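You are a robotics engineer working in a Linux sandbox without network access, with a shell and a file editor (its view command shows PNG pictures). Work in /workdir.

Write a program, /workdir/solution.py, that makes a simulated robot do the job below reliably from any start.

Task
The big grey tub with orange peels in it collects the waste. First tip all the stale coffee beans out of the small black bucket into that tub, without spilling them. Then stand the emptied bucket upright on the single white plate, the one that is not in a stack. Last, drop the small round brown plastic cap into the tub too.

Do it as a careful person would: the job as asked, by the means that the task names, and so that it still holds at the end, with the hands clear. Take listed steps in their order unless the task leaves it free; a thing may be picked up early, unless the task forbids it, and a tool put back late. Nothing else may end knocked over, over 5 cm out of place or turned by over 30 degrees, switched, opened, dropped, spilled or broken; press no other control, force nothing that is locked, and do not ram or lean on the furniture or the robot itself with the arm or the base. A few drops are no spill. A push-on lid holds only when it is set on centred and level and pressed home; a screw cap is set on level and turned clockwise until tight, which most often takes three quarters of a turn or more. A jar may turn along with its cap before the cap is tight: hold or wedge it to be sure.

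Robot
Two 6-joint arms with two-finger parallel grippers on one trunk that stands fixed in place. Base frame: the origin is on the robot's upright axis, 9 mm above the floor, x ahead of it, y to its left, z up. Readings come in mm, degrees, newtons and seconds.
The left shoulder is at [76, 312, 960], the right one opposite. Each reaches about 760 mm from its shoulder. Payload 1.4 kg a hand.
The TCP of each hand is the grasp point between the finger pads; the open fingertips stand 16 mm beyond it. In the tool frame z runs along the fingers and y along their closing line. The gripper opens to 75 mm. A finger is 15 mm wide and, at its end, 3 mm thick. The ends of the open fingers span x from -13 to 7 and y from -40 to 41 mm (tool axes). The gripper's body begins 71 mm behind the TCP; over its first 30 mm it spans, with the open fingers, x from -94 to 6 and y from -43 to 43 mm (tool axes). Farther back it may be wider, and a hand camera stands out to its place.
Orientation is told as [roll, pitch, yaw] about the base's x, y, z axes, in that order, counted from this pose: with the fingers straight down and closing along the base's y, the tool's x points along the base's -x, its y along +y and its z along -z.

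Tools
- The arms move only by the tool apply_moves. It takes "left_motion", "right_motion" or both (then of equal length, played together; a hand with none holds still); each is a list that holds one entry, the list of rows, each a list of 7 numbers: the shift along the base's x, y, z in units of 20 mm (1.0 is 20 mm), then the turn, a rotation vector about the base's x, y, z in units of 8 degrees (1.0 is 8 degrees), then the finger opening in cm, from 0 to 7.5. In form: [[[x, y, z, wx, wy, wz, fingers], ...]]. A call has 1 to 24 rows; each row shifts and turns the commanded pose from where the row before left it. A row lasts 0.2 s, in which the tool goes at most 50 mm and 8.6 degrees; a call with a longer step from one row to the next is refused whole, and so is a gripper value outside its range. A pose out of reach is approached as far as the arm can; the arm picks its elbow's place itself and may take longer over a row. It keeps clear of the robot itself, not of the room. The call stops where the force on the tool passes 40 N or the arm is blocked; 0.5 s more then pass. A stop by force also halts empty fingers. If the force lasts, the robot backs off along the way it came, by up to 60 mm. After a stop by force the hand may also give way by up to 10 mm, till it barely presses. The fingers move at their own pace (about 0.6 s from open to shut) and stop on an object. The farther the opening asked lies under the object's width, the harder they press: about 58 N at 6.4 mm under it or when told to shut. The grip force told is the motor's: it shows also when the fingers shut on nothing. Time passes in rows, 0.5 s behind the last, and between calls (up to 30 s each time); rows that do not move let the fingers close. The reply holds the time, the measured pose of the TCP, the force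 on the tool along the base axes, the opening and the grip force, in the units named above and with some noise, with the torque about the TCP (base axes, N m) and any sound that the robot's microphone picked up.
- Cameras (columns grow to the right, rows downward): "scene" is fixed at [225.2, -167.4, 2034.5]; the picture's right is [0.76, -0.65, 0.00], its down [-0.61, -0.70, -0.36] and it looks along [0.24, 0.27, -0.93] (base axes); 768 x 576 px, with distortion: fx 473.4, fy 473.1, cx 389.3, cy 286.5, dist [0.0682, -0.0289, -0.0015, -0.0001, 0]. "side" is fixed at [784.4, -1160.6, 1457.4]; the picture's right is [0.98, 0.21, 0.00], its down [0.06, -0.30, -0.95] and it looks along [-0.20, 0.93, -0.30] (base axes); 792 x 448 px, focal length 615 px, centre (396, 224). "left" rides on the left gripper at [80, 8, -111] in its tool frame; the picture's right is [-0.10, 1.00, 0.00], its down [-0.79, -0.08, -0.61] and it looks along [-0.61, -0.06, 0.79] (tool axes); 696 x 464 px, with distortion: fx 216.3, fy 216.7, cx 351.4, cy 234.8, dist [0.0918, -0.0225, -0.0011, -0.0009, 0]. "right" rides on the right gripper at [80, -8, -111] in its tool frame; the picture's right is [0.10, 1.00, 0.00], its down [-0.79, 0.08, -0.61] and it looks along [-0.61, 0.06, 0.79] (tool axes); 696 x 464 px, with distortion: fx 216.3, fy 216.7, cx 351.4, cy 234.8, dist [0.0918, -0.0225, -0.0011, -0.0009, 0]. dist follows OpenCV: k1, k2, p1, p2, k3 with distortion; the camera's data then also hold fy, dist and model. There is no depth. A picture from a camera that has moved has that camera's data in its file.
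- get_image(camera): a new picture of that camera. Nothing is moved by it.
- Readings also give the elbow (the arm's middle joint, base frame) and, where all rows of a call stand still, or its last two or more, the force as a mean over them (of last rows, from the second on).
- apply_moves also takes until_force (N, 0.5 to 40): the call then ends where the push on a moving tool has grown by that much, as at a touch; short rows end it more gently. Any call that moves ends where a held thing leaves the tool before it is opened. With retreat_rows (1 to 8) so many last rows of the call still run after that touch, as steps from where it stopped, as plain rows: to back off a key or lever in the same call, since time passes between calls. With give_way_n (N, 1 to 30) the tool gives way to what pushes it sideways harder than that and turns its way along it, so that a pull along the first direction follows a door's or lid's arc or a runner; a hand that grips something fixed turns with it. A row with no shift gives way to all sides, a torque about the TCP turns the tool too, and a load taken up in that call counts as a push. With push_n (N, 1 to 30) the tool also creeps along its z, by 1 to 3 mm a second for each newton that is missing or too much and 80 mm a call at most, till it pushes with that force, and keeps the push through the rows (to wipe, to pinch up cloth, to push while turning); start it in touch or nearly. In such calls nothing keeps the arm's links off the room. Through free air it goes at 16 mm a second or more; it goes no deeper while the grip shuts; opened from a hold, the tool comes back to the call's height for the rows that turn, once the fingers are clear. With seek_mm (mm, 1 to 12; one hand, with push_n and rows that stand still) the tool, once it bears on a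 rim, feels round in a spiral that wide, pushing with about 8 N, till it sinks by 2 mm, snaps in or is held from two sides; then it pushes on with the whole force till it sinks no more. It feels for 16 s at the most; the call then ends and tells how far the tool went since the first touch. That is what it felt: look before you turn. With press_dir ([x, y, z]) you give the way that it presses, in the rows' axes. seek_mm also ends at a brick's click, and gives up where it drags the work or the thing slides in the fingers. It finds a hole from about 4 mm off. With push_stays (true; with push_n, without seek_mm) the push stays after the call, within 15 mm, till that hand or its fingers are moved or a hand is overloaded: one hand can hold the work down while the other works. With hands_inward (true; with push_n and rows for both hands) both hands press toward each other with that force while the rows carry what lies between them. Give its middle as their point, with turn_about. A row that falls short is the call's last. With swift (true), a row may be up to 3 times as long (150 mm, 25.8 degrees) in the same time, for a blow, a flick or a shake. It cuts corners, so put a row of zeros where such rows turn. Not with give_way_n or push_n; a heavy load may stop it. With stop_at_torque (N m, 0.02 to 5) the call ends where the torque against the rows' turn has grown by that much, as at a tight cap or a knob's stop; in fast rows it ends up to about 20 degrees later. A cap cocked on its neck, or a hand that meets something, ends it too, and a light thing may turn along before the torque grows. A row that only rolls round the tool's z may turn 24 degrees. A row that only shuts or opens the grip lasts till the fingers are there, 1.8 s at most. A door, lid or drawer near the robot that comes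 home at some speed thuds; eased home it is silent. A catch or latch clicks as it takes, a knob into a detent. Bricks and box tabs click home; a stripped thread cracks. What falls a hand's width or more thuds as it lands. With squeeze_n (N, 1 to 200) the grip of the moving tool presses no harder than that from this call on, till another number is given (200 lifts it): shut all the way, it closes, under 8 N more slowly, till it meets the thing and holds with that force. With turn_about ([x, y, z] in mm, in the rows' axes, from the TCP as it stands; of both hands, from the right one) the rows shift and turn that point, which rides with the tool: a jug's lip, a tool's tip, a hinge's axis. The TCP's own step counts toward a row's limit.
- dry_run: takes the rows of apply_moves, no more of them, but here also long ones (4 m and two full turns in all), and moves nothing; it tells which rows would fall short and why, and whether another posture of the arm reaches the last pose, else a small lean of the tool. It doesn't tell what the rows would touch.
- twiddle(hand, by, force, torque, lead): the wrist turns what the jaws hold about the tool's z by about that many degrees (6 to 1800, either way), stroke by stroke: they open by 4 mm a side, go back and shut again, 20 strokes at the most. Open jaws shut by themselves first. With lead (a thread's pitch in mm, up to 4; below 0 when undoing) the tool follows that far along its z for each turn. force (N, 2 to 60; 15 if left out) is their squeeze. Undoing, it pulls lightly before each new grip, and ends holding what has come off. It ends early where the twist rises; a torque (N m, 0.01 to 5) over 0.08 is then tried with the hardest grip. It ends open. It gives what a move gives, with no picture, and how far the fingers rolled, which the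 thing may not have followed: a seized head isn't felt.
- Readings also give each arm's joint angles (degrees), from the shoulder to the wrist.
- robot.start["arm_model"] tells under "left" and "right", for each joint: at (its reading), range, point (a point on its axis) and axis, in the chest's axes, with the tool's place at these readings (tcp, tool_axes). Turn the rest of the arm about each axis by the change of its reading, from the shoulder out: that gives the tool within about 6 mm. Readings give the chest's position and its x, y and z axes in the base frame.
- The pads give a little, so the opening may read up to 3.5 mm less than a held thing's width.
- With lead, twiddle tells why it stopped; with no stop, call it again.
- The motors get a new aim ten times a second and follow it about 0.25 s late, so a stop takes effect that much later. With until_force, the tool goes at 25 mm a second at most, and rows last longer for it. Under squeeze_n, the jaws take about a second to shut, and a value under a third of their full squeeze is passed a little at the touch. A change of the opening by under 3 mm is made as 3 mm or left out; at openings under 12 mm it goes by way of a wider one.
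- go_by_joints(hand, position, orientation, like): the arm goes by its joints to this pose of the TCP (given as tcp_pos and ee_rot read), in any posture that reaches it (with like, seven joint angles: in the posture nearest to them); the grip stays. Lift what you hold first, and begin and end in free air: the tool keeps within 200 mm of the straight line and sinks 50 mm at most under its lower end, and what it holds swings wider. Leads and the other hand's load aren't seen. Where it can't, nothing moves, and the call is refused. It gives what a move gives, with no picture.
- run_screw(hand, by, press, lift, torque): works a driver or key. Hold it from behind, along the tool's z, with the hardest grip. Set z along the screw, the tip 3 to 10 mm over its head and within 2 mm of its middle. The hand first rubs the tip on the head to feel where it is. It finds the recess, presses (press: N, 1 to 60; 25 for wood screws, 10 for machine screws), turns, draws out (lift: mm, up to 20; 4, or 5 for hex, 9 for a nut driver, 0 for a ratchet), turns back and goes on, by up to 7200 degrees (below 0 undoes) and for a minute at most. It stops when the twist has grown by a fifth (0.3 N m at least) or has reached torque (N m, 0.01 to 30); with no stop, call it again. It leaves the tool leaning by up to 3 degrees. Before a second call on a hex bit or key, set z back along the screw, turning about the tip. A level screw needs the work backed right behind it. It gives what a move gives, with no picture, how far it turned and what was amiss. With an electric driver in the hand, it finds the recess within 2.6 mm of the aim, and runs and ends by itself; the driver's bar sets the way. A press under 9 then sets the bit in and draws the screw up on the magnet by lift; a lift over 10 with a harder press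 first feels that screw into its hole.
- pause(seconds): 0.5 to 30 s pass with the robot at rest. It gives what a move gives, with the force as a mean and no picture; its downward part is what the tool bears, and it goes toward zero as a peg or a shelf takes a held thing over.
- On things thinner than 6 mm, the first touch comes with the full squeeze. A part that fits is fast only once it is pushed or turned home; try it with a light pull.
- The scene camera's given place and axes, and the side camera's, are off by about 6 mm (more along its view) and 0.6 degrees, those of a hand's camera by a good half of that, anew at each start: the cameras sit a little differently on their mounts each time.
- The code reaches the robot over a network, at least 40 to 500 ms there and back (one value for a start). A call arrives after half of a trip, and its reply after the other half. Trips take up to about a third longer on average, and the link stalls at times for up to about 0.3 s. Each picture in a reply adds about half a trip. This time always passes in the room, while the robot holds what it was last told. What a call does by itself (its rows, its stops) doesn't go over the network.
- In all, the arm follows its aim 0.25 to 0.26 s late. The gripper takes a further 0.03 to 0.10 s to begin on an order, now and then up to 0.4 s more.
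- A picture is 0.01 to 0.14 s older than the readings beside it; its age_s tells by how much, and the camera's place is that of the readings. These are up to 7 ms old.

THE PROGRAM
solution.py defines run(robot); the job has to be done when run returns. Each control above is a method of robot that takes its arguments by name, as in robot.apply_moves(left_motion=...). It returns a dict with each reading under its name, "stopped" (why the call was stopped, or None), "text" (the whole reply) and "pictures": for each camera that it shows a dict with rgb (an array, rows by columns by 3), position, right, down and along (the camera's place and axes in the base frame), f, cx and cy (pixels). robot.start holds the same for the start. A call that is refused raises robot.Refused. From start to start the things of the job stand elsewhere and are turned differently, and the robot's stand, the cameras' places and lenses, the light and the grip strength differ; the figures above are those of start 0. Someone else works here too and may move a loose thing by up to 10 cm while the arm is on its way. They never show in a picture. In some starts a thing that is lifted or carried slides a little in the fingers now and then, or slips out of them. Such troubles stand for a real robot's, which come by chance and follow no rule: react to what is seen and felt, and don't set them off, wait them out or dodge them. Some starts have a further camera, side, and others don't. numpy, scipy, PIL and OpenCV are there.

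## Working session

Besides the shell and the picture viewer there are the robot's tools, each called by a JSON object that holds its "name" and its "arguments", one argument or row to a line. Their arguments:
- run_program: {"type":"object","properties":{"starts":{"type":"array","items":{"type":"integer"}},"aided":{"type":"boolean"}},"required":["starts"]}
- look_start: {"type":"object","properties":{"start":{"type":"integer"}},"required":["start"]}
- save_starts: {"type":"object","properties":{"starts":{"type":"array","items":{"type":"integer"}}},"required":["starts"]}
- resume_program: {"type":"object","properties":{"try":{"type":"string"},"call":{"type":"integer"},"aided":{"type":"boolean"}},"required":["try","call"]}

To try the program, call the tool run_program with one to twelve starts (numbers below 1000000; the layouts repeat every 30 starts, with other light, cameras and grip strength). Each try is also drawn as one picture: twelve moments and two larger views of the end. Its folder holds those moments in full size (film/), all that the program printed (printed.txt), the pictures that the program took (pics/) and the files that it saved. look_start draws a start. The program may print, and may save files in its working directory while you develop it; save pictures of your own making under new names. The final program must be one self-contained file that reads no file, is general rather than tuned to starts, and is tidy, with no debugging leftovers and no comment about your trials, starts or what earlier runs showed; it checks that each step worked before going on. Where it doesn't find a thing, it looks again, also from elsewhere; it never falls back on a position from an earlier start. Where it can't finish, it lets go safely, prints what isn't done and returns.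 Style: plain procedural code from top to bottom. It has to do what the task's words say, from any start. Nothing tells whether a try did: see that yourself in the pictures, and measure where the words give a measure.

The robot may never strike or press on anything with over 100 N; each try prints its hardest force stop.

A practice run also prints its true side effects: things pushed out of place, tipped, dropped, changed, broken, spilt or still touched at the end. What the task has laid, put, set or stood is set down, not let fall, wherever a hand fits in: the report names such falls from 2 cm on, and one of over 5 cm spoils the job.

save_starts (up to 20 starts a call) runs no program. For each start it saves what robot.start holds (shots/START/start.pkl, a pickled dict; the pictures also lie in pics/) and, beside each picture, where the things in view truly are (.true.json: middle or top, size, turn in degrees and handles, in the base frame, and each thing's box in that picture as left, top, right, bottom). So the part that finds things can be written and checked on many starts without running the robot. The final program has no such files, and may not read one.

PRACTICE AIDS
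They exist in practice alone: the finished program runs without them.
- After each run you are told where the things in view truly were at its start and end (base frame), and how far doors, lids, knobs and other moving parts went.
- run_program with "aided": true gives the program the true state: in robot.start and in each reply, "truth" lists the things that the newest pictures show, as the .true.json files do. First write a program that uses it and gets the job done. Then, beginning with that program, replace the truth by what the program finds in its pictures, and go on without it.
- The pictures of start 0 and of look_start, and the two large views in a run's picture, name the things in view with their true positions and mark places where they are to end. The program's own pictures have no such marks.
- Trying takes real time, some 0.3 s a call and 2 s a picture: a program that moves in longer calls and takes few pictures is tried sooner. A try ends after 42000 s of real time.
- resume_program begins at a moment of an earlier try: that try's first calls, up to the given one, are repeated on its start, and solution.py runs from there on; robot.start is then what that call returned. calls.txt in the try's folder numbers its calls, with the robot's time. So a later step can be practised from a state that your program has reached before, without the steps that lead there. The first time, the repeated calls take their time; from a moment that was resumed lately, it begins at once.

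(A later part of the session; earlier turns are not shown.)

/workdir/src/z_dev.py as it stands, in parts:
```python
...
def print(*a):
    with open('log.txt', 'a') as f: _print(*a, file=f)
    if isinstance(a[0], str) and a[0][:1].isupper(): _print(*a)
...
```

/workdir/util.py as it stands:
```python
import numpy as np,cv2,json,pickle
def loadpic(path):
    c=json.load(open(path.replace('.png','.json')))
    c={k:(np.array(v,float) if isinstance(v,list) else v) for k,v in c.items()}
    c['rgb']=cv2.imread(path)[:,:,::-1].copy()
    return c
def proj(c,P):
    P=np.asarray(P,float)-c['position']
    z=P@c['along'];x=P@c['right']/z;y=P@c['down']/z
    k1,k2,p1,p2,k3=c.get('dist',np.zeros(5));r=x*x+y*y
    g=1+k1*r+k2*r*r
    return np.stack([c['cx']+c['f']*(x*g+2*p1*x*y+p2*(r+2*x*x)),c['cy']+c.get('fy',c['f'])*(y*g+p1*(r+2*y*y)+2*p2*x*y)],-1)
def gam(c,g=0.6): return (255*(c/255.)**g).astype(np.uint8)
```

```bash
cd /workdir && grep -v "  pic" runs/008_start0/log.txt | sed 's/np.float64//g' | cut -c1-170 | sed -n '10,135p'
```

```text
plan left ((-28.148462985306647), 54)
  mv 19.7 left [ 507.4   44.6 1112.1] err [-4.7  2.   1.8] [ 0.   0.2 -0.5] F [-7.1, 4.9, -5.4] w 44.1 [30 20 66 41 91  1]
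fit 1 bucket left [620.5  59.8 984. ] moved [  8.5  -4.2 -14. ] tilt [ 0.2 -1.1] match 0.85
  mv 23.0 left [ 569.1   10.7 1027.4] err [ 0.  -1.8  1.2] [-0. -0.  0.] F [-5.6, 3.8, -1.7] w 44.1 [30 34 65 28 92  1]
fit 2 bucket left [622.4  59.2 986.8] moved [ 1.9 -0.6  2.8] tilt [ 0.2 -1. ] match 0.78
  mv 25.6 left [592.9   0.5 984.8] err [-0.2  0.4  0.7] [-0.1 -0.1  0.4] F [-5.4, 2.6, -1.5] w 44.1 [30 40 64 22 92  1]
fit 3 bucket left [622.4  58.5 987.5] moved [-0.  -0.7  0.7] tilt [ 1.  -1.3] match 0.82
  mv 27.4 left [597.1  -2.3 982.2] err [ 4.1 -1.6  7.5] [-0.6 -0.8  0.3] F [-0.2, -0.2, 1.5] w 44.1 [30 41 64 20 92  1]
  mv 28.4 left [593.6  -0.4 970. ] err [ 0.6  0.3 -4.7] [ 0.1 -0.1  0. ] F [6.2, -5.4, 3.4] w 44.1 [30 41 66 19 91  1]
  mv 29.3 left [593.1  -0.5 968.9] err [ 0.1  0.2 -5.8] [0.2 0.2 0. ] F [-6.8, 4.1, -2.2] w 44.1 [30 41 66 20 91  1]
  mv 30.2 left [592.7  -0.5 972.3] err [-0.3  0.2 -2.4] [0.3 0.3 0. ] F [-3.4, 2.0, -2.1] w 44.1 [30 41 65 20 91  1]
  fingers left 0 11.4 58.5 [592.3  -0.  972.6]
  mv 33.0 left [586.9   2.  987.6] err [ -5.4   2.  -10.2] [ 0.6  1.7 -0. ] F [-11.3, 6.3, -5.9] w 11.4 [30 41 60 27 91  1]
  mv 34.1 left [591.8   0.1 998.4] err [-0.5  0.1  0.6] [-0.1  0.6 -0.1] F [-4.8, 1.8, -3.1] w 11.4 [30 41 58 28 91  1]
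fit 4 bucket left [ 623.    54.7 1011.3] moved [ 0.9 -3.9 -1.5] tilt [ 2.1 -0.4] match 0.78
hold left [-11.5  62.8  -6.6] up [-82.   1. -57.] depth 27.8 w 11.4
  !! 37.7 stopped in row 8 (left hand) the held thing left the tool; the commanded pose is now the measured one
Setback: stopped in row 8 (left hand): the held thing left the tool; the commanded pose is now the measured one
  fingers left 44.0 44.3 0.0 [ 598.5   -2.4 1142.6]
  mv 46.3 left [ 240.1  511.  1158.1] err [ 0.1 -3.5 -1.9] [-0.3  0.2 -0.1] F [1.1, -2.0, -0.7] w 44.3 [-49 -21  90  64  90   0]
found tub {'rim': array([ 623.,  344., 1040.]), 'yaw': (-1.5)} [('fit', 0.78), ('tub', 0.75)]
found bucket [626. -42. 998.] [('tub', 0.75), ('bucket', 0.89)]
found plate [ 510. -232.  902.] [('bucket', 0.89), ('plate', 0.92)]
found cap [436.   58.  892.6] [('cap', 0.31), ('cap2', 0.03)]
specks 392.0
plan left ((-46.08677366415699), 60)
  mv 57.0 left [ 530.9  -33.  1103.4] err [-3.9  4.1  4.7] [-0.5 -0.2  0.5] F [-0.8, 0.1, -0.5] w 44.3 [32 30 58 33 78 -6]
fit 5 bucket left [635.8 -48.1 985.9] moved [-0.6 -0.6 -1.5] tilt [-1.  -0.9] match 0.76
  mv 60.0 left [ 574.   -75.6 1027.5] err [1.7 1.7 0.4] [ 0.2  0.1 -0.2] F [-11.4, 8.1, -4.8] w 44.3 [34 44 51 26 79 -6]
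fit 6 bucket left [634.4 -50.8 988.4] moved [-1.4 -2.7  2.5] tilt [ 0.4 -1.7] match 0.71
  mv 62.5 left [588.9 -96.7 983.8] err [ 0.7  1.4 -0.8] [ 0.5 -0.1 -0.3] F [-2.7, 3.3, -1.0] w 44.3 [35 52 48 21 80 -6]
fit 7 bucket left [633.7 -51.6 989.9] moved [-0.7 -0.8  1.5] tilt [-0.2 -0.9] match 0.76
  mv 64.2 left [ 588.6 -100.9  975.7] err [ 1.  -2.  -0.4] [-0.4 -0.3 -0. ] F [4.4, -2.4, 2.4] w 44.3 [35 51 51 18 81 -5]
  fingers left 0 13.7 57.7 [ 589.  -100.8  975.5]
  mv 66.9 left [588.5 -99.9 977.6] err [ -0.5   0.9 -24. ] [1.7 2.1 0.4] F [7.7, -4.6, -2.3] w 13.7 [35 51 52 17 81 -5]
  mv 68.4 left [585.9 -99.8 988.8] err [ -3.1   1.  -12.8] [ 0.6  2.2 -0.2] F [2.6, -2.2, -2.6] w 13.7 [35 50 52 18 80 -4]
  mv 69.5 left [ 588.3 -101.6 1001.7] err [-0.7 -0.8  0.1] [-0.4  0.3 -0.1] F [8.1, -6.1, -0.9] w 13.7 [35 49 52 16 80 -4]
fit 8 bucket left [ 632.2  -57.1 1016.5] moved [-0.5 -5.2  1.1] tilt [-2.8  2.1] match 0.66
hold left [-13.   62.4  -8.2] up [-87.  -2. -50.] depth 27.4 w 13.7
  mv 72.9 left [ 589.5 -102.  1182.9] err [ 8.4 -5.8 -0.3] [ 0.6 -0.   1.1] F [-2.1, 0.5, -4.8] w 13.5 [35 40 47  6 79  0]
fit 9 bucket left [ 628.   -53.5 1196.8] moved [-0.4 -0.8  0.5] tilt [-19.   17.8] match 0.62
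hold left [-13.5  61.5  -7.9] up [-87.  -2. -50.] depth 27.8 w 13.5
found tub {'rim': array([ 623.,  344., 1040.]), 'yaw': (-1.5)} [('fit', 0.62), ('tub', 0.71)]
  mv 81.0 left [ 658.6  277.  1233. ] err [-5.4  0.5 18.1] [ 2.6 -1.8  1.2] F [-11.3, 1.1, -9.6] w 13.5 [  4  27  52  20 102  28]
fit 10 bucket left [ 638.8  336.2 1218.9] moved [-0.7  0.1 -0.7] tilt [-25.4  17. ] match 0.72
hold left [-13.   62.   -8.5] up [-86.  -2. -50.] depth 27.6 w 13.5
  mv 85.3 left [ 677.4  296.3 1204.9] err [-0.7 -0.9  1.2] [1.  1.  1.3] F [-12.4, 0.2, -10.1] w 13.5 [  3  33  45  28 112  60]
  mv 88.8 left [ 690.9  327.8 1165.8] err [  5.1   1.3 -15.9] [0.7 2.7 1.2] F [2.4, 0.0, -1.5] w 13.5 [  2  29  69   5 122  88]
  mv 91.6 left [ 671.7  344.2 1178.5] err [ 4.9  2.1 -0.7] [0.5 0.4 1.3] F [6.2, 0.0, 0.4] w 13.5 [  3  24  86 -21 130 102]
  mv 94.1 left [ 640.5  347.8 1208. ] err [-4.8  2.1 25. ] [ 0.3 -3.5  0.3] F [5.3, 0.1, 1.3] w 13.5 [  5  27  95 -54 140 103]
  mv 96.2 left [ 627.7  348.  1224.7] err [ 1.1 -1.2 -4.9] [0.1 0.9 0.6] F [-8.7, 3.6, -1.2] w 12.5 [  8  33  88 -67 151 103]
fit 11 bucket left [ 662.4  336.4 1183. ] moved [1.1 1.5 1.1] tilt [-39.1   1.8] match 0.66
hold left [-12.5  61.9  -6.4] up [-85.  -2. -53.] depth 26.3 w 12.5
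tilt 136.96317226075334
  mv 106.7 left [ 665.1  278.  1191.6] err [  0.4   1.6 -23.9] [-2.   3.7  0.1] F [-5.0, 0.9, -6.4] w 12.5 [ 2 28 54 22 99 32]
fit 12 bucket left [ 646.2  336.5 1174.1] moved [-0.8  0.4  0.4] tilt [-23.5  20.1] match 0.74
hold left [-12.9  62.2  -7.1] up [-83.  -2. -55.] depth 27.4 w 12.5
found plate [ 510. -232.  902.] [('fit', 0.74), ('plate', 0.92)]
found cap [436.   56.  892.6] [('cap', 0.31), ('cap2', 0.02)]
  mv 115.6 left [ 554.7 -100.4 1059.1] err [-7.2 -0.7 19.9] [-2.9  0.7 -1.8] F [-11.1, 8.0, -6.4] w 12.5 [35 42 50 24 75 -3]
  mv 117.1 left [ 561.4  -98.6 1015.7] err [-0.5  1.1 -1.8] [-0.1  0.3 -0.4] F [0.7, -0.1, -0.9] w 12.5 [36 46 50 25 78 -6]
  mv 118.4 left [562.  -99.9 998.8] err [ 0.1 -0.2  2.4] [-0.1 -0.3  0. ] F [-4.2, 4.0, -2.3] w 12.5 [36 49 47 28 80 -6]
  mv 119.6 left [561.3 -99.1 986.2] err [-0.6  0.6  1.8] [0.4 0.1 0.1] F [1.9, -0.7, 0.6] w 12.5 [36 49 50 26 80 -6]
   down 0 [-0.4  0.2  1.9] [2.4, -1.4, -0.4] ([600.0, -53.0, 930.0], 1, [870.0, 991.0])
   down 1 [ 2.6 -1.2  1. ] [4.6, -2.8, 1.4] ([604.0, -55.0, 930.0], 1, [870.0, 990.0])
   down 2 [ 3.8 -2.2  0.8] [4.3, -3.6, 3.0] ([606.0, -56.0, 931.0], 1, [870.0, 991.0])
  fingers left 34 33.6 0.1 [ 565.4 -101.1  977.4]
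  mv 128.3 left [ 511.1  -42.6 1108.6] err [ 2.8 -4.5 -3.8] [ 0.1  0.5 -0.2] F [1.5, -2.4, 0.3] w 33.6 [34 31 51 42 78 -7]
  mv 135.1 left [ 236.2  515.2 1164.6] err [-3.8  0.7  4.6] [ 0.4  0.5 -0.4] F [0.9, -1.4, 0.3] w 33.6 [-51 -21  88  65  90  -1]
found tub {'rim': array([ 623.,  344., 1040.]), 'yaw': (-1.5)} [('cap2', 0.02), ('tub', 0.75)]
specks 10540.0
found bucket [606. -52. 998.] [('tub', 0.75), ('bucket', 0.88)]
found plate [ 510. -232.  902.] [('bucket', 0.88), ('plate', 0.92)]
found cap [436.   56.  892.6] [('cap', 0.31), ('cap2', 0.03)]
plan right ((9.42814032332074), 50)
  mv 145.3 right [ 537.4 -127.3 1110.9] err [-2.5  2.6  0. ] [0.2 0.1 0.5] F [-8.2, -3.4, -7.1] w 44.1 [22 23 59 50 99  8]
fit 13 bucket right [611.4 -67.4 969.4] moved [  5.4 -15.4 -28.6] tilt [1.1 3. ] match 0.78
  mv 148.6 right [ 601.  -137.4 1021.7] err [ 1.5 -1.1  9.4] [ 0.1 -0.9 -0.7] F [0.7, 1.4, 2.7] w 44.1 [18 31 68 31 98  6]
  mv 149.4 right [ 600.4 -136.9 1011.4] err [ 0.9 -0.6 -0.9] [-0.2  0.2 -0.1] F [3.0, 0.6, 2.5] w 44.1 [18 32 68 30 97  6]
fit 14 bucket right [612.1 -61.4 973.7] moved [0.8 6.  4.3] tilt [2.8 3.5] match 0.72
  mv 151.9 right [ 623.5 -127.9  965.7] err [-1.4 -1.8 -5.9] [-0.3  0.8  0. ] F [-3.4, -0.1, -0.1] w 44.1 [18 39 67 25 97  6]
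  mv 152.8 right [ 625.4 -125.5  968.1] err [ 0.5  0.6 -3.5] [ 0.  -0.1  0.1] F [-0.2, -0.4, -0.6] w 44.1 [19 39 67 24 97  6]
fit 15 bucket right [614.3 -58.5 974.6] moved [2.2 2.8 0.9] tilt [3.  3.7] match 0.66
  mv 154.4 right [ 627.1 -123.9  968.9] err [ 0.  -0.6  6.4] [ 0.2 -0.6  0.2] F [-0.7, -1.1, 1.2] w 44.1 [19 39 67 24 97  6]
  mv 155.3 right [ 627.3 -124.1  959.3] err [ 0.2 -0.8 -3.2] [-0.3  0.4 -0.2] F [-6.1, -2.1, -0.1] w 44.1 [19 40 67 24 97  6]
  mv 156.2 right [ 628.1 -123.4  960.7] err [ 1.  -0.1 -1.8] [-0.1 -0.  -0. ] F [2.8, 1.7, -0.3] w 44.1 [19 40 67 24 97  6]
  fingers right 0 9.9 57.5 [ 627.7 -123.8  961.4]
  mv 158.9 right [ 624.6 -124.3  979.3] err [-3.1 -0.5 -9.3] [-0.4  1.2  0.1] F [-7.5, -3.3, -3.9] w 9.9 [19 40 61 30 97  6]
fit 16 bucket right [612.3 -63.6 994.5] moved [ 0.9 -4.7  2.2] tilt [3.7 3.1] match 0.62
hold right [-10.2  61.8 -11.8] up [-79.   4. -61.] depth 32.1 w 9.9
  mv 163.4 right [ 514.1 -296.2 1009.4] err [ 0.5  3.4 -2.5] [-0.5  1.1 -0.2] F [4.1, 1.0, 0.0] w 9.9 [  2   5 106  18  97   7]
  mv 164.2 right [ 513.4 -300.  1001.9] err [-0.2 -0.4 -0. ] [-0.1  0.1 -0.4] F [3.9, 0.3, 1.6] w 9.9 [  2   4 108  15  96   7]
fit 17 bucket right [ 518.7 -239.1 1019.1] moved [ 0.2 -0.2 -0.4] tilt [-0.1  0.2] match 0.77
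hold right [-10.   61.7 -11.4] up [-79.   4. -61.] depth 32.0 w 9.9
found plate [ 508. -230.  902.] [('fit', 0.77), ('plate', 0.45)]
hover rim [ 510.4 -232.6 1042.5] [ 508.  -230.  1042.5] ('bucket', 0.7598907947540283)
  mv 166.9 right [ 512.5 -299.5  988.9] err [-0.8 -0.1  5.7] [ 0.2 -0.7  0.1] F [1.2, 1.3, 0.5] w 9.9 [  1   5 112  11  95   7]
  mv 168.2 right [ 513.3 -299.8  972.7] err [-0.  -0.4  1.5] [ 0.1 -0.5  0.2] F [0.7, 1.3, 1.9] w 9.9 [  1   6 114   7  95   7]
   down 0 [ 0.4 -0.1  5.8] [-0.2, 0.7, 1.9] ([513.0, -233.0, 942.0], 5, [877.0, 1008.0])
   down 1 [ 3.1 -0.5  5.4] [1.9, 0.4, 2.8] ([516.0, -233.0, 942.0], 6, [876.0, 1008.0])
   down 2 [ 5.6 -0.1  5.3] [1.3, 0.8, 2.9] ([520.0, -233.0, 943.0], 7, [876.0, 1010.0])
  fingers right 34 33.8 0.1 [ 519.  -299.6  969.3]
  mv 176.6 right [ 434.8 -289.2 1098.6] err [ 0.1 -0.2 -5.7] [0.3 1.  0.5] F [-0.9, -1.4, -3.0] w 33.8 [  4 -13 103  36  96   8]
  mv 180.7 right [ 235.9 -511.9 1163.1] err [-4.1  2.6  3.1] [ 0.   0.  -0.7] F [-0.4, 2.2, -3.2] w 33.8 [-50 -21  88  65  90   0]
found cap [436.   56.  892.6] [('cap', 0.31), ('cap2', 0.03)]
found bucket [ 528. -232.  998.] [('cap2', 0.03), ('bucket', 0.84)]
found plate [ 508. -232.  902.] [('bucket', 0.84), ('plate', 0.59)]
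cap plan left -33.46500000410689 20
  mv 186.5 left [ 381.3   89.5 1099.4] err [-0.7  2.3  2.5] [-0.5 -0.6  0.2] F [-4.7, 3.5, -5.0] w 67.6 [33  6 75 63 90  0]
  mv 189.0 left [421.6  61.8 949.3] err [-2.1  2.2  2.4] [0.4 0.4 0.1] F [-6.4, 3.8, -2.8] w 67.6 [33 28 77 56 90  0]
fit 18 cap left [443.   49.5 876.8] moved [ -0.7   3.2 -13.1] tilt [1.3 3.7] match 0.34
  mv 191.4 left [443.5  48.7 906. ] err [ 3.8 -3.   5.2] [-0.8 -0.5  0.2] F [0.6, -0.8, 2.0] w 67.6 [33 33 79 47 90  0]
  mv 192.3 left [441.   50.5 902.5] err [ 1.3 -1.2  1.7] [-0.2 -0.2 -0.2] F [2.4, -2.4, 2.6] w 67.6 [33 33 79 47 90  0]
fit 19 cap left [443.5  50.1 879.7] moved [0.5 0.6 2.8] tilt [1.2 1.6] match 0.31
  mv 194.2 left [439.8  52.3 887.9] err [-0.3 -0.   6.2] [ 0. -0. -0.] F [4.4, -3.9, 6.7] w 67.5 [33 33 82 44 90  0]
  mv 195.0 left [439.5  52.  887.4] err [-0.6 -0.3  5.7] [-0.1 -0.2 -0.1] F [3.6, -2.7, 8.7] w 67.5 [33 33 82 44 90  0]
  mv 195.9 left [439.3  51.9 886.6] err [-0.8 -0.4  4.9] [-0.5 -0.1 -0.2] F [-2.9, 2.8, 9.4] w 67.5 [33 33 83 44 90  0]
  mv 196.8 left [439.7  52.3 886.5] err [-0.4 -0.   4.8] [-0.5 -0.1 -0.1] F [-3.6, 2.0, 9.5] w 67.5 [33 33 83 44 90  0]
  mv 197.7 left [439.3  51.5 886.3] err [-0.8 -0.8  4.6] [-0.3  0.1 -0.1] F [-7.7, 5.4, 9.9] w 67.5 [33 34 82 44 90  0]
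fit 20 cap left [443.9  49.  878. ] moved [ 0.4 -1.1 -1.7] tilt [1.2 0.8] match 0.31
  fingers left 0 38.4 16.2 [441.4  50.1 886.4]
  mv 205.2 left [ 382.4   95.8 1050.6] err [  0.7   4.9 -36.1] [2.4 1.8 0.6] F [-1.6, 0.9, -3.3] w 38.4 [33  5 86 56 91 -1]
  !! 209.1 left hand out of reach, approached as far as the arm can row 14 (row 14: joint 4 at its end (1 is at the shoulder); short by 16.0 mm and 2.0 degrees)
  mv 209.1 left [ 547.7  315.6 1109.6] err [-53.1 -17.  124.5] [ 0.5 -1.5 -2.6] F [0.5, -0.7, 1.0] w 37.8 [-2 42 18 83 90 -1]
Setback: the left hand fell short of its aim
  fingers left 62.8 62.9 0.0 [ 548.5  315.3 1105. ]
```

View /workdir/runs/008_start0/film.png

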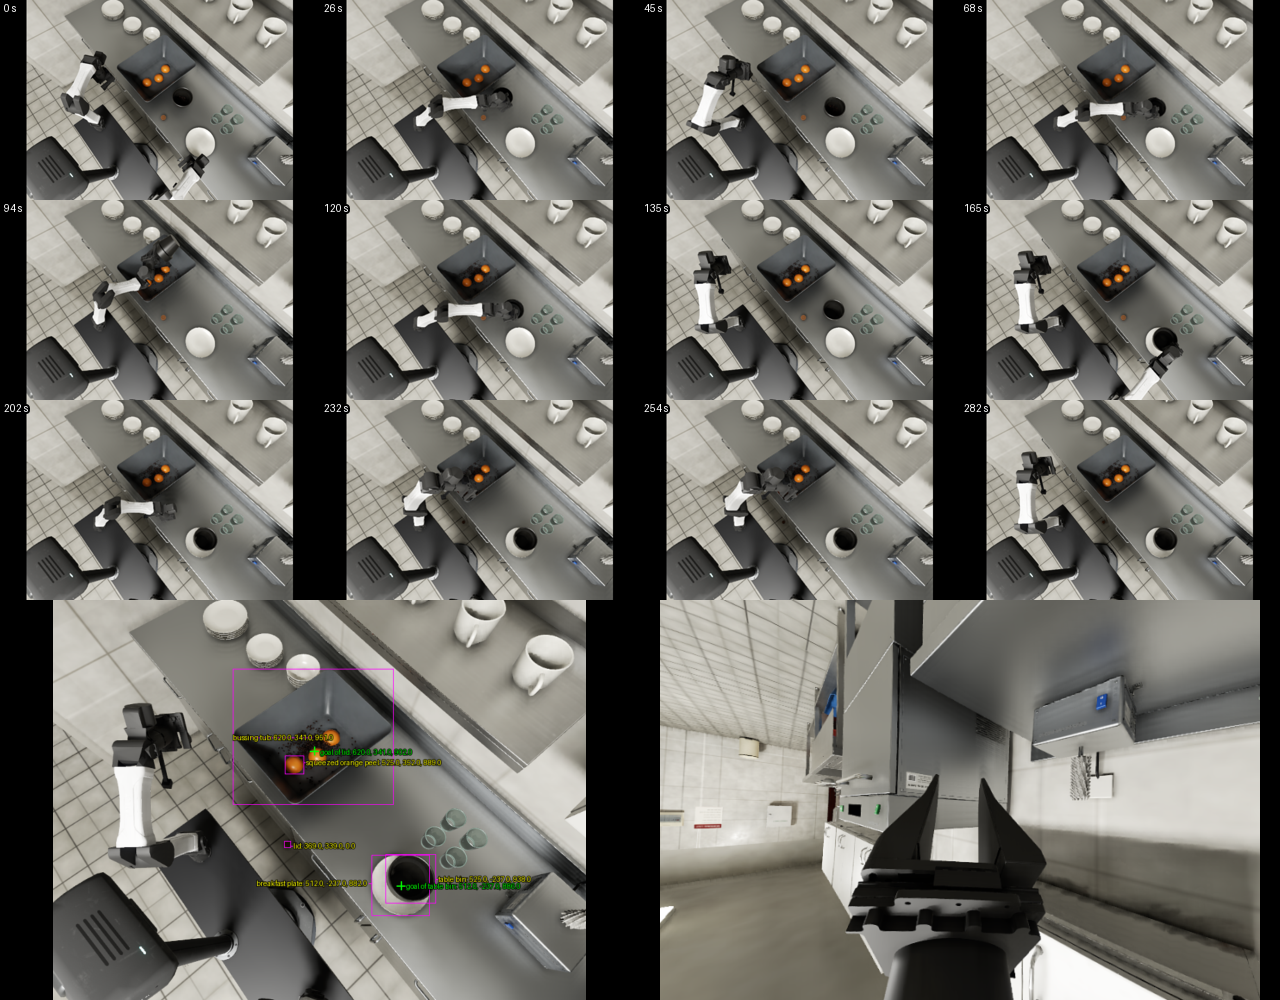

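```bash
cd /workdir && sed 's/np.float64//g' runs/008_start0/log.txt | cut -c1-170 | grep -A8 "fingers left 62.8"; grep -c snd runs/008_start*/log.txt; sed -n '16,26p;100,114p' runs/008_start0/calls.txt | tr '\n' ';'; grep -v "  pic" runs/008_start10/log.txt | sed 's/np.float64//g' | cut -c1-150 | grep -v "^  mv" | grep -v ^found
```

```text
  fingers left 62.8 62.9 0.0 [ 548.5  315.3 1105. ]
  !! 214.4 heard thud, thud, thud
  snd 214.4 ['heard: thud, thud, thud']
  mv 214.4 left [ 240.1  515.3 1155. ] err [ 0.1  0.8 -5. ] [-0.8  0.6  0.4] F [1.2, -0.7, -0.2] w 62.9 [-50 -20  90  64  90   0]
  pic scene ([525.0, -237.0, 938.0], 0, [879.0, 997.0]) ([369.0, 339.0, 0.0], 0, [-9.0, 9.0])
found cap None [('cap', 0.07), ('cap2', 0.03)]
found bucket [ 528. -232.  998.] [('cap2', 0.03), ('bucket', 0.84)]
found plate [ 510. -232.  902.] [('bucket', 0.84), ('plate', 0.6)]
  pic scene ([525.0, -237.0, 938.0], 0, [879.0, 997.0]) ([369.0, 339.0, 0.0], 0, [-9.0, 9.0])
runs/008_start0/log.txt:1
runs/008_start10/log.txt:1
16 31.5 s apply_moves;17 33.0 s apply_moves;18 34.1 s apply_moves;19 34.3 s get_image;20 37.7 s apply_moves;21 39.1 s apply_moves;22 44.6 s apply_moves;23 46.3 s apply_moves;24 46.5 s get_image;25 55.3 s apply_moves;26 57.0 s apply_moves;100 189.1 s get_image;101 191.4 s apply_moves;102 192.3 s apply_moves;103 192.4 s get_image;104 194.2 s apply_moves;105 195.0 s apply_moves;106 195.9 s apply_moves;107 196.8 s apply_moves;108 197.7 s apply_moves;109 197.8 s get_image;110 201.8 s apply_moves;111 205.2 s apply_moves;112 205.4 s get_image;113 209.1 s apply_moves;114 210.2 s apply_moves;  !! 5.5 right hand out of reach, approached as far as the arm can row 8 (row 8: joint 4 at its end (1 is at the shoulder); short by 5.0 mm and 0.0 de
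specks 900.0
plan left ((-23.99800637677518), 54)
fit 1 bucket left [ 585.2   -4.7 1004.7] moved [  9.2 -18.7   6.7] tilt [-0.8  1.5] match 0.80
fit 2 bucket left [ 584.5   -3.5 1004.7] moved [-0.7  1.1 -0. ] tilt [-0.8  1.2] match 0.81
fit 3 bucket left [ 585.6   -3.6 1003. ] moved [ 1.1 -0.1 -1.7] tilt [1.2 1.1] match 0.73
  fingers left 0 6.5 51.6 [562.7 -64.5 989.2]
fit 4 bucket left [ 581.5   -7.9 1025.2] moved [-5.9 -2.8  1.1] tilt [-1.   2.1] match 0.59
hold left [ -6.9  60.  -15.1] up [-79.   3. -61.] depth 30.9 w 6.4
fit 5 bucket left [ 563.5    6.8 1202.4] moved [1.1 0.8 0.2] tilt [-21.4  10.7] match 0.60
hold left [ -7.3  61.2 -14.5] up [-79.   2. -61.] depth 30.5 w 6.2
fit 6 bucket left [ 545.6  273.3 1212.4] moved [-1.3 -0.4  1.1] tilt [-28.9  20.2] match 0.59
hold left [ -7.9  60.5 -15.9] up [-79.   2. -62.] depth 31.9 w 6.2
fit 7 bucket left [ 547.4  272.1 1198. ] moved [-0.7 -0.2 -0.7] tilt [-38.8   1.2] match 0.52
fit 8 bucket left [ 547.4  272.1 1198. ] moved [-0.7 -0.2 -0.7] tilt [-38.9   1.1] match 0.52
fit 9 bucket left [ 547.5  272.1 1197.9] moved [-0.7 -0.2 -0.7] tilt [-38.8   1.1] match 0.52
hold left [ -8.6  60.5 -16.7] up [-79.   0. -62.] depth 31.9 w 6.0
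tilt 137.34649066636973
fit 10 bucket left [ 547.5  276.5 1187.7] moved [ 1.9  0.  -0.9] tilt [-25.5  23.1] match 0.57
fit 11 bucket left [ 547.6  276.5 1187.6] moved [ 2.   0.1 -0.9] tilt [-25.4  23.1] match 0.57
fit 12 bucket left [ 547.6  276.5 1187.6] moved [ 2.   0.1 -1. ] tilt [-25.5  23.1] match 0.57
hold left [ -8.2  60.7 -14.6] up [-78.   1. -62.] depth 30.8 w 6.0
   down 0 [ 2.  -1.9  2.7] [5.4, -4.2, 2.4] ([585.0, -4.0, 939.0], 1, [879.0, 999.0])
   down 1 [ 2.4 -2.   2.4] [4.8, -4.8, 3.2] ([585.0, -4.0, 939.0], 1, [879.0, 999.0])
   down 2 [ 2.4 -2.4  2.3] [5.2, -4.8, 4.5] ([586.0, -5.0, 939.0], 1, [879.0, 999.0])
  fingers left 34 33.8 0.0 [559.8 -64.4 989.2]
specks 8576.0
plan right ((16.357085224009936), 50)
fit 13 bucket right [593.5   2.7 996.2] moved [21.5 -9.3 -1.8] tilt [-1.  -0.6] match 0.71
fit 14 bucket right [590.7   2.1 998. ] moved [-2.8 -0.6  1.8] tilt [-0.5 -0.3] match 0.68
fit 15 bucket right [590.2   1.7 998.9] moved [-0.5 -0.4  0.9] tilt [0.5 0.2] match 0.65
  fingers right 0 4.2 52.4 [611.7 -60.8 986.3]
fit 16 bucket right [ 592.3    3.  1026. ] moved [5.8 3.  0.4] tilt [-0.1 -0.3] match 0.59
hold right [-12.   67.4  -5.5] up [-76.  -0. -65.] depth 27.6 w 4.2
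fit 17 bucket right [ 459.6 -302.7 1043.1] moved [-1.  -1.   1.3] tilt [0.7 0.1] match 0.74
hold right [-12.5  66.2  -6.9] up [-76.   0. -65.] depth 29.2 w 4.2
hover rim [ 441.4 -292.4 1042.2] [ 442.  -286.  1042.2] ('bucket', 0.7447956204414368)
   down 0 [-0.3 -1.2  3.7] [0.3, 0.8, 1.0] ([458.0, -304.0, 950.0], 1, [889.0, 1011.0])
   down 0 [ 1.4 -2.1  1.5] [2.2, 0.0, 2.8] ([460.0, -305.0, 948.0], 2, [886.0, 1010.0])
   down 1 [ 3.9 -2.1  1.6] [1.0, 0.6, 3.9] ([463.0, -305.0, 949.0], 2, [886.0, 1012.0])
   down 2 [ 7.6 -2.3  1.8] [1.3, -0.4, 5.3] ([468.0, -305.0, 950.0], 4, [884.0, 1016.0])
  fingers right 34 34.2 0.1 [ 449.1 -367.2  992.5]
cap plan left -9.464827656389403 25
fit 18 cap left [438.5 -13.6 898.9] moved [ 4.9 -6.  -4. ] tilt [-1.4  3. ] match 0.38
fit 19 cap left [438.  -11.9 900.8] moved [-0.6  1.7  1.8] tilt [-0.5  3.8] match 0.36
fit 20 cap left [437.5 -11.4 901.4] moved [-0.4  0.5  0.6] tilt [-0.6  2.8] match 0.33
  fingers left 0 38.3 20.4 [434.2 -11.9 900.4]
  !! 169.5 heard thud
  snd 169.5 ['heard: thud']
  fingers left 68.0 68.3 0.0 [ 481.9  277.3 1002.8]
```

```bash
cd /workdir && cat > solution.py <<'E'
def T(r,n):
    return [(t['centre'],t.get('tilt')) for t in r.get('truth',[]) if t['name']==n]
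def run(robot):
    r=robot.apply_moves(left_motion=[[[0,0,0,0,0,0,6.28]]])
    print(r['time'],r['left_gripper_width'],r.get('heard'),T(r,'lid'))
    for i in range(4):
        r=robot.get_image(camera='left'); print(T(r,'lid'))
    r=robot.pause(seconds=1);print(r['time'],r.get('heard'),T(r,'lid'))
E
```

```text
(no output)
```

{"name": "resume_program", "arguments": {
  "try": "008_start0",
  "call": 113,
  "aided": true
}}

```text
start 0: the program ran to its end; ended at 213 s after 6 calls; force stops 0; side effects: none; picture: runs/009_start0/film.png
truly, at the start (base frame, mm): table bin middle [611.0, 59.0, 930.0], turned 104.0 degrees; bussing tub middle [620.0, 341.0, 951.0], turned 179.0 degrees; breakfast plate middle [512.0, -237.0, 882.0], turned 86.0 degrees; lid middle [436.0, 53.0, 880.0], turned 89.0 degrees; squeezed orange peel middle [525.0, 352.0, 889.0], turned -101.0 degrees; clean bench fourth drawer middle [541.0, -572.0, 738.0], slid to 0.0 (shut 0.0, open 350.0); water-spotted glass middle [694.0, -288.0, 915.0], turned 89.0 degrees; clean bench third drawer middle [548.0, -22.0, 738.0], slid to 0.0 (shut 0.0, open 350.0); juice glass middle [696.0, -198.0, 915.0], turned 89.0 degrees; glass polisher switch middle [666.0, -534.0, 930.0], turned to -11.0 degrees (shut -11.0, open 11.0); squeezed orange peel middle [619.0, 321.0, 889.0], turned -141.0 degrees; clean bench second drawer middle [555.0, 528.0, 738.0], slid to 0.0 (shut 0.0, open 350.0)
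truly, at the end (base frame, mm): table bin middle [525.0, -237.0, 938.0], turned 15.0 degrees; bussing tub middle [620.0, 341.0, 951.0], turned 179.0 degrees; breakfast plate middle [512.0, -237.0, 882.0], turned 86.0 degrees; lid middle [590.0, 249.0, 884.0], turned -64.0 degrees; squeezed orange peel middle [525.0, 352.0, 889.0], turned -101.0 degrees; squeezed orange peel middle [619.0, 321.0, 889.0], turned -141.0 degrees; squeezed orange peel middle [715.0, 350.0, 889.0], turned 179.0 degrees; clean bench second drawer middle [555.0, 528.0, 738.0], slid to 0.0 (shut 0.0, open 350.0); cereal bowl middle [806.0, 630.0, 939.0], turned 89.0 degrees
truly, parts that move: clean bench fourth drawer slides from 0 (shut) to 350 (open) mm: 0 at the start, 0 to 0 on the way, 0 at the end; clean bench third drawer slides from 0 (shut) to 350 (open) mm: 0 at the start, 0 to 0 on the way, 0 at the end; glass polisher switch turns from -11 (shut) to 11 (open) degrees: -11 at the start, -11 to -11 on the way, -11 at the end; clean bench second drawer slides from 0 (shut) to 350 (open) mm: 0 at the start, 0 to 0 on the way, 0 at the end; eighth double wall unit light button slides from 0 (shut) to 2 (open) mm: -0 at the start, -0 to -0 on the way, -0 at the end; polisher brush turns from 0 (shut) to 360 (open) degrees: 0 at the start, 0 to 0 on the way, 0 at the end
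210.2 62.9 None [([544.0, 301.0, 1100.0], 11)]
[([544.0, 301.0, 1100.0], 11)]
[([544.0, 301.0, 1100.0], 11)]
[([544.0, 301.0, 1100.0], 11)]
[([544.0, 301.0, 1100.0], 11)]
213.1 thud [([590.0, 249.0, 884.0], 180)]
```

```bash
cd /workdir && ls runs/009_start0/pics | grep png; python3 - <<'E'
import cv2,glob,numpy as np
from util import gam
a=gam(cv2.imread(sorted(glob.glob('runs/009_start0/pics/*left.png'))[-1]),.65)[::-1,::-1]
l=sorted(glob.glob('runs/008_start10/pics/*left.png'))
b=[gam(cv2.imread(x),.65)[::-1,::-1] for x in l[-2:]]
c=[cv2.imread('runs/008_start0/fit%d.jpg'%i) for i in (18,19,20)]
cv2.imwrite('v/a.jpg',np.vstack([np.hstack([x[:,120:580] for x in c]),np.hstack([x[:,120:580] for x in [a]+b])]))
E
```

```text
141_left.png
142_left.png
143_left.png
144_left.png
```

View /workdir/v/a.jpg

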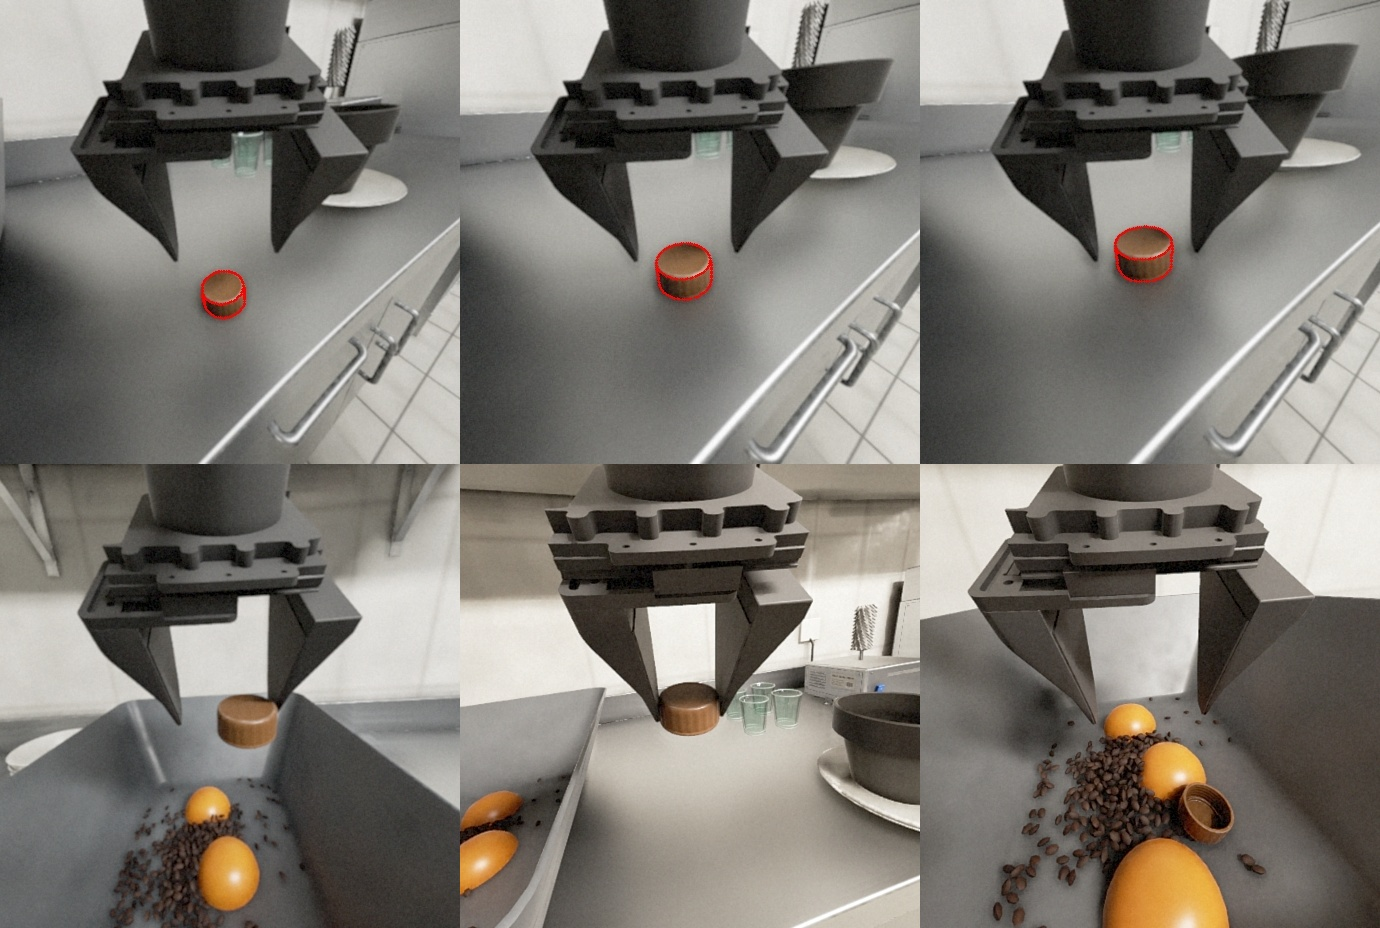

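```bash
cd /workdir && cat > solution.py <<'E'
def T(r,n):
    return [(t['centre'],t.get('tilt')) for t in r.get('truth',[]) if t['name']==n]
def run(robot):
    for i in range(12):
        r=robot.apply_moves(left_motion=[[[0,0,0.75,-0.1,-0.2,0,0]]])
        p=robot.get_image(camera='left')
        print(r['time'],r['left_tcp_pos'],r['left_gripper_width'],r['left_grip_force'],r.get('heard'),r['stopped'],T(p,'table bin'))
        if r['stopped']: break
E
```

```text
(no output)
```

{"name": "resume_program", "arguments": {
  "try": "008_start0",
  "call": 19,
  "aided": true
}}

```text
start 0: the program ran to its end; ended at 41 s after 12 calls; force stops 0; side effects: none; picture: runs/010_start0/film.png
truly, at the start (base frame, mm): table bin middle [611.0, 59.0, 930.0], turned 104.0 degrees; bussing tub middle [620.0, 341.0, 951.0], turned 179.0 degrees; breakfast plate middle [512.0, -237.0, 882.0], turned 86.0 degrees; lid middle [436.0, 53.0, 880.0], turned 89.0 degrees; squeezed orange peel middle [525.0, 352.0, 889.0], turned -101.0 degrees; clean bench fourth drawer middle [541.0, -572.0, 738.0], slid to 0.0 (shut 0.0, open 350.0); water-spotted glass middle [694.0, -288.0, 915.0], turned 89.0 degrees; clean bench third drawer middle [548.0, -22.0, 738.0], slid to 0.0 (shut 0.0, open 350.0); juice glass middle [696.0, -198.0, 915.0], turned 89.0 degrees; glass polisher switch middle [666.0, -534.0, 930.0], turned to -11.0 degrees (shut -11.0, open 11.0); squeezed orange peel middle [619.0, 321.0, 889.0], turned -141.0 degrees; clean bench second drawer middle [555.0, 528.0, 738.0], slid to 0.0 (shut 0.0, open 350.0)
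truly, at the end (base frame, mm): table bin middle [628.0, -56.0, 930.0], turned 37.0 degrees; bussing tub middle [620.0, 341.0, 951.0], turned 179.0 degrees; breakfast plate middle [512.0, -237.0, 882.0], turned 86.0 degrees; lid middle [436.0, 53.0, 880.0], turned 89.0 degrees; juice glass middle [696.0, -198.0, 915.0], turned 89.0 degrees; water-spotted glass middle [796.0, -199.0, 915.0], turned 89.0 degrees; clean bench third drawer middle [548.0, -22.0, 738.0], slid to 0.0 (shut 0.0, open 350.0); water-spotted glass middle [694.0, -288.0, 915.0], turned 89.0 degrees; squeezed orange peel middle [619.0, 321.0, 889.0], turned -141.0 degrees; water-spotted glass middle [794.0, -289.0, 915.0], turned 89.0 degrees; squeezed orange peel middle [525.0, 352.0, 889.0], turned -101.0 degrees; squeezed orange peel middle [715.0, 350.0, 889.0], turned 179.0 degrees
truly, parts that move: clean bench fourth drawer slides from 0 (shut) to 350 (open) mm: 0 at the start, 0 to 0 on the way, 0 at the end; clean bench third drawer slides from 0 (shut) to 350 (open) mm: 0 at the start, 0 to 0 on the way, 0 at the end; glass polisher switch turns from -11 (shut) to 11 (open) degrees: -11 at the start, -11 to -11 on the way, -11 at the end; clean bench second drawer slides from 0 (shut) to 350 (open) mm: 0 at the start, 0 to 0 on the way, 0 at the end
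35.2 [592.1, -0.6, 1000.5] 11.2 58.0 None None [([611.0, 54.0, 955.0], 1)]
36.4 [593.0, -1.1, 1015.4] 11.2 57.8 None None [([613.0, 53.0, 970.0], 2)]
37.5 [593.2, -0.3, 1025.6] 11.2 58.5 None None [([614.0, 52.0, 980.0], 3)]
38.7 [592.8, -1.8, 1040.5] 11.2 58.3 None None [([616.0, 51.0, 996.0], 5)]
39.8 [594.2, -1.2, 1054.5] 11.2 58.0 None None [([617.0, 50.0, 1009.0], 7)]
41.1 [597.1, -2.6, 1082.4] 0.0 44.4 None stopped in row 1 (left hand): the held thing left the tool; the commanded pose is now the measured one [([629.0, -56.0, 930.0], 1)]
```

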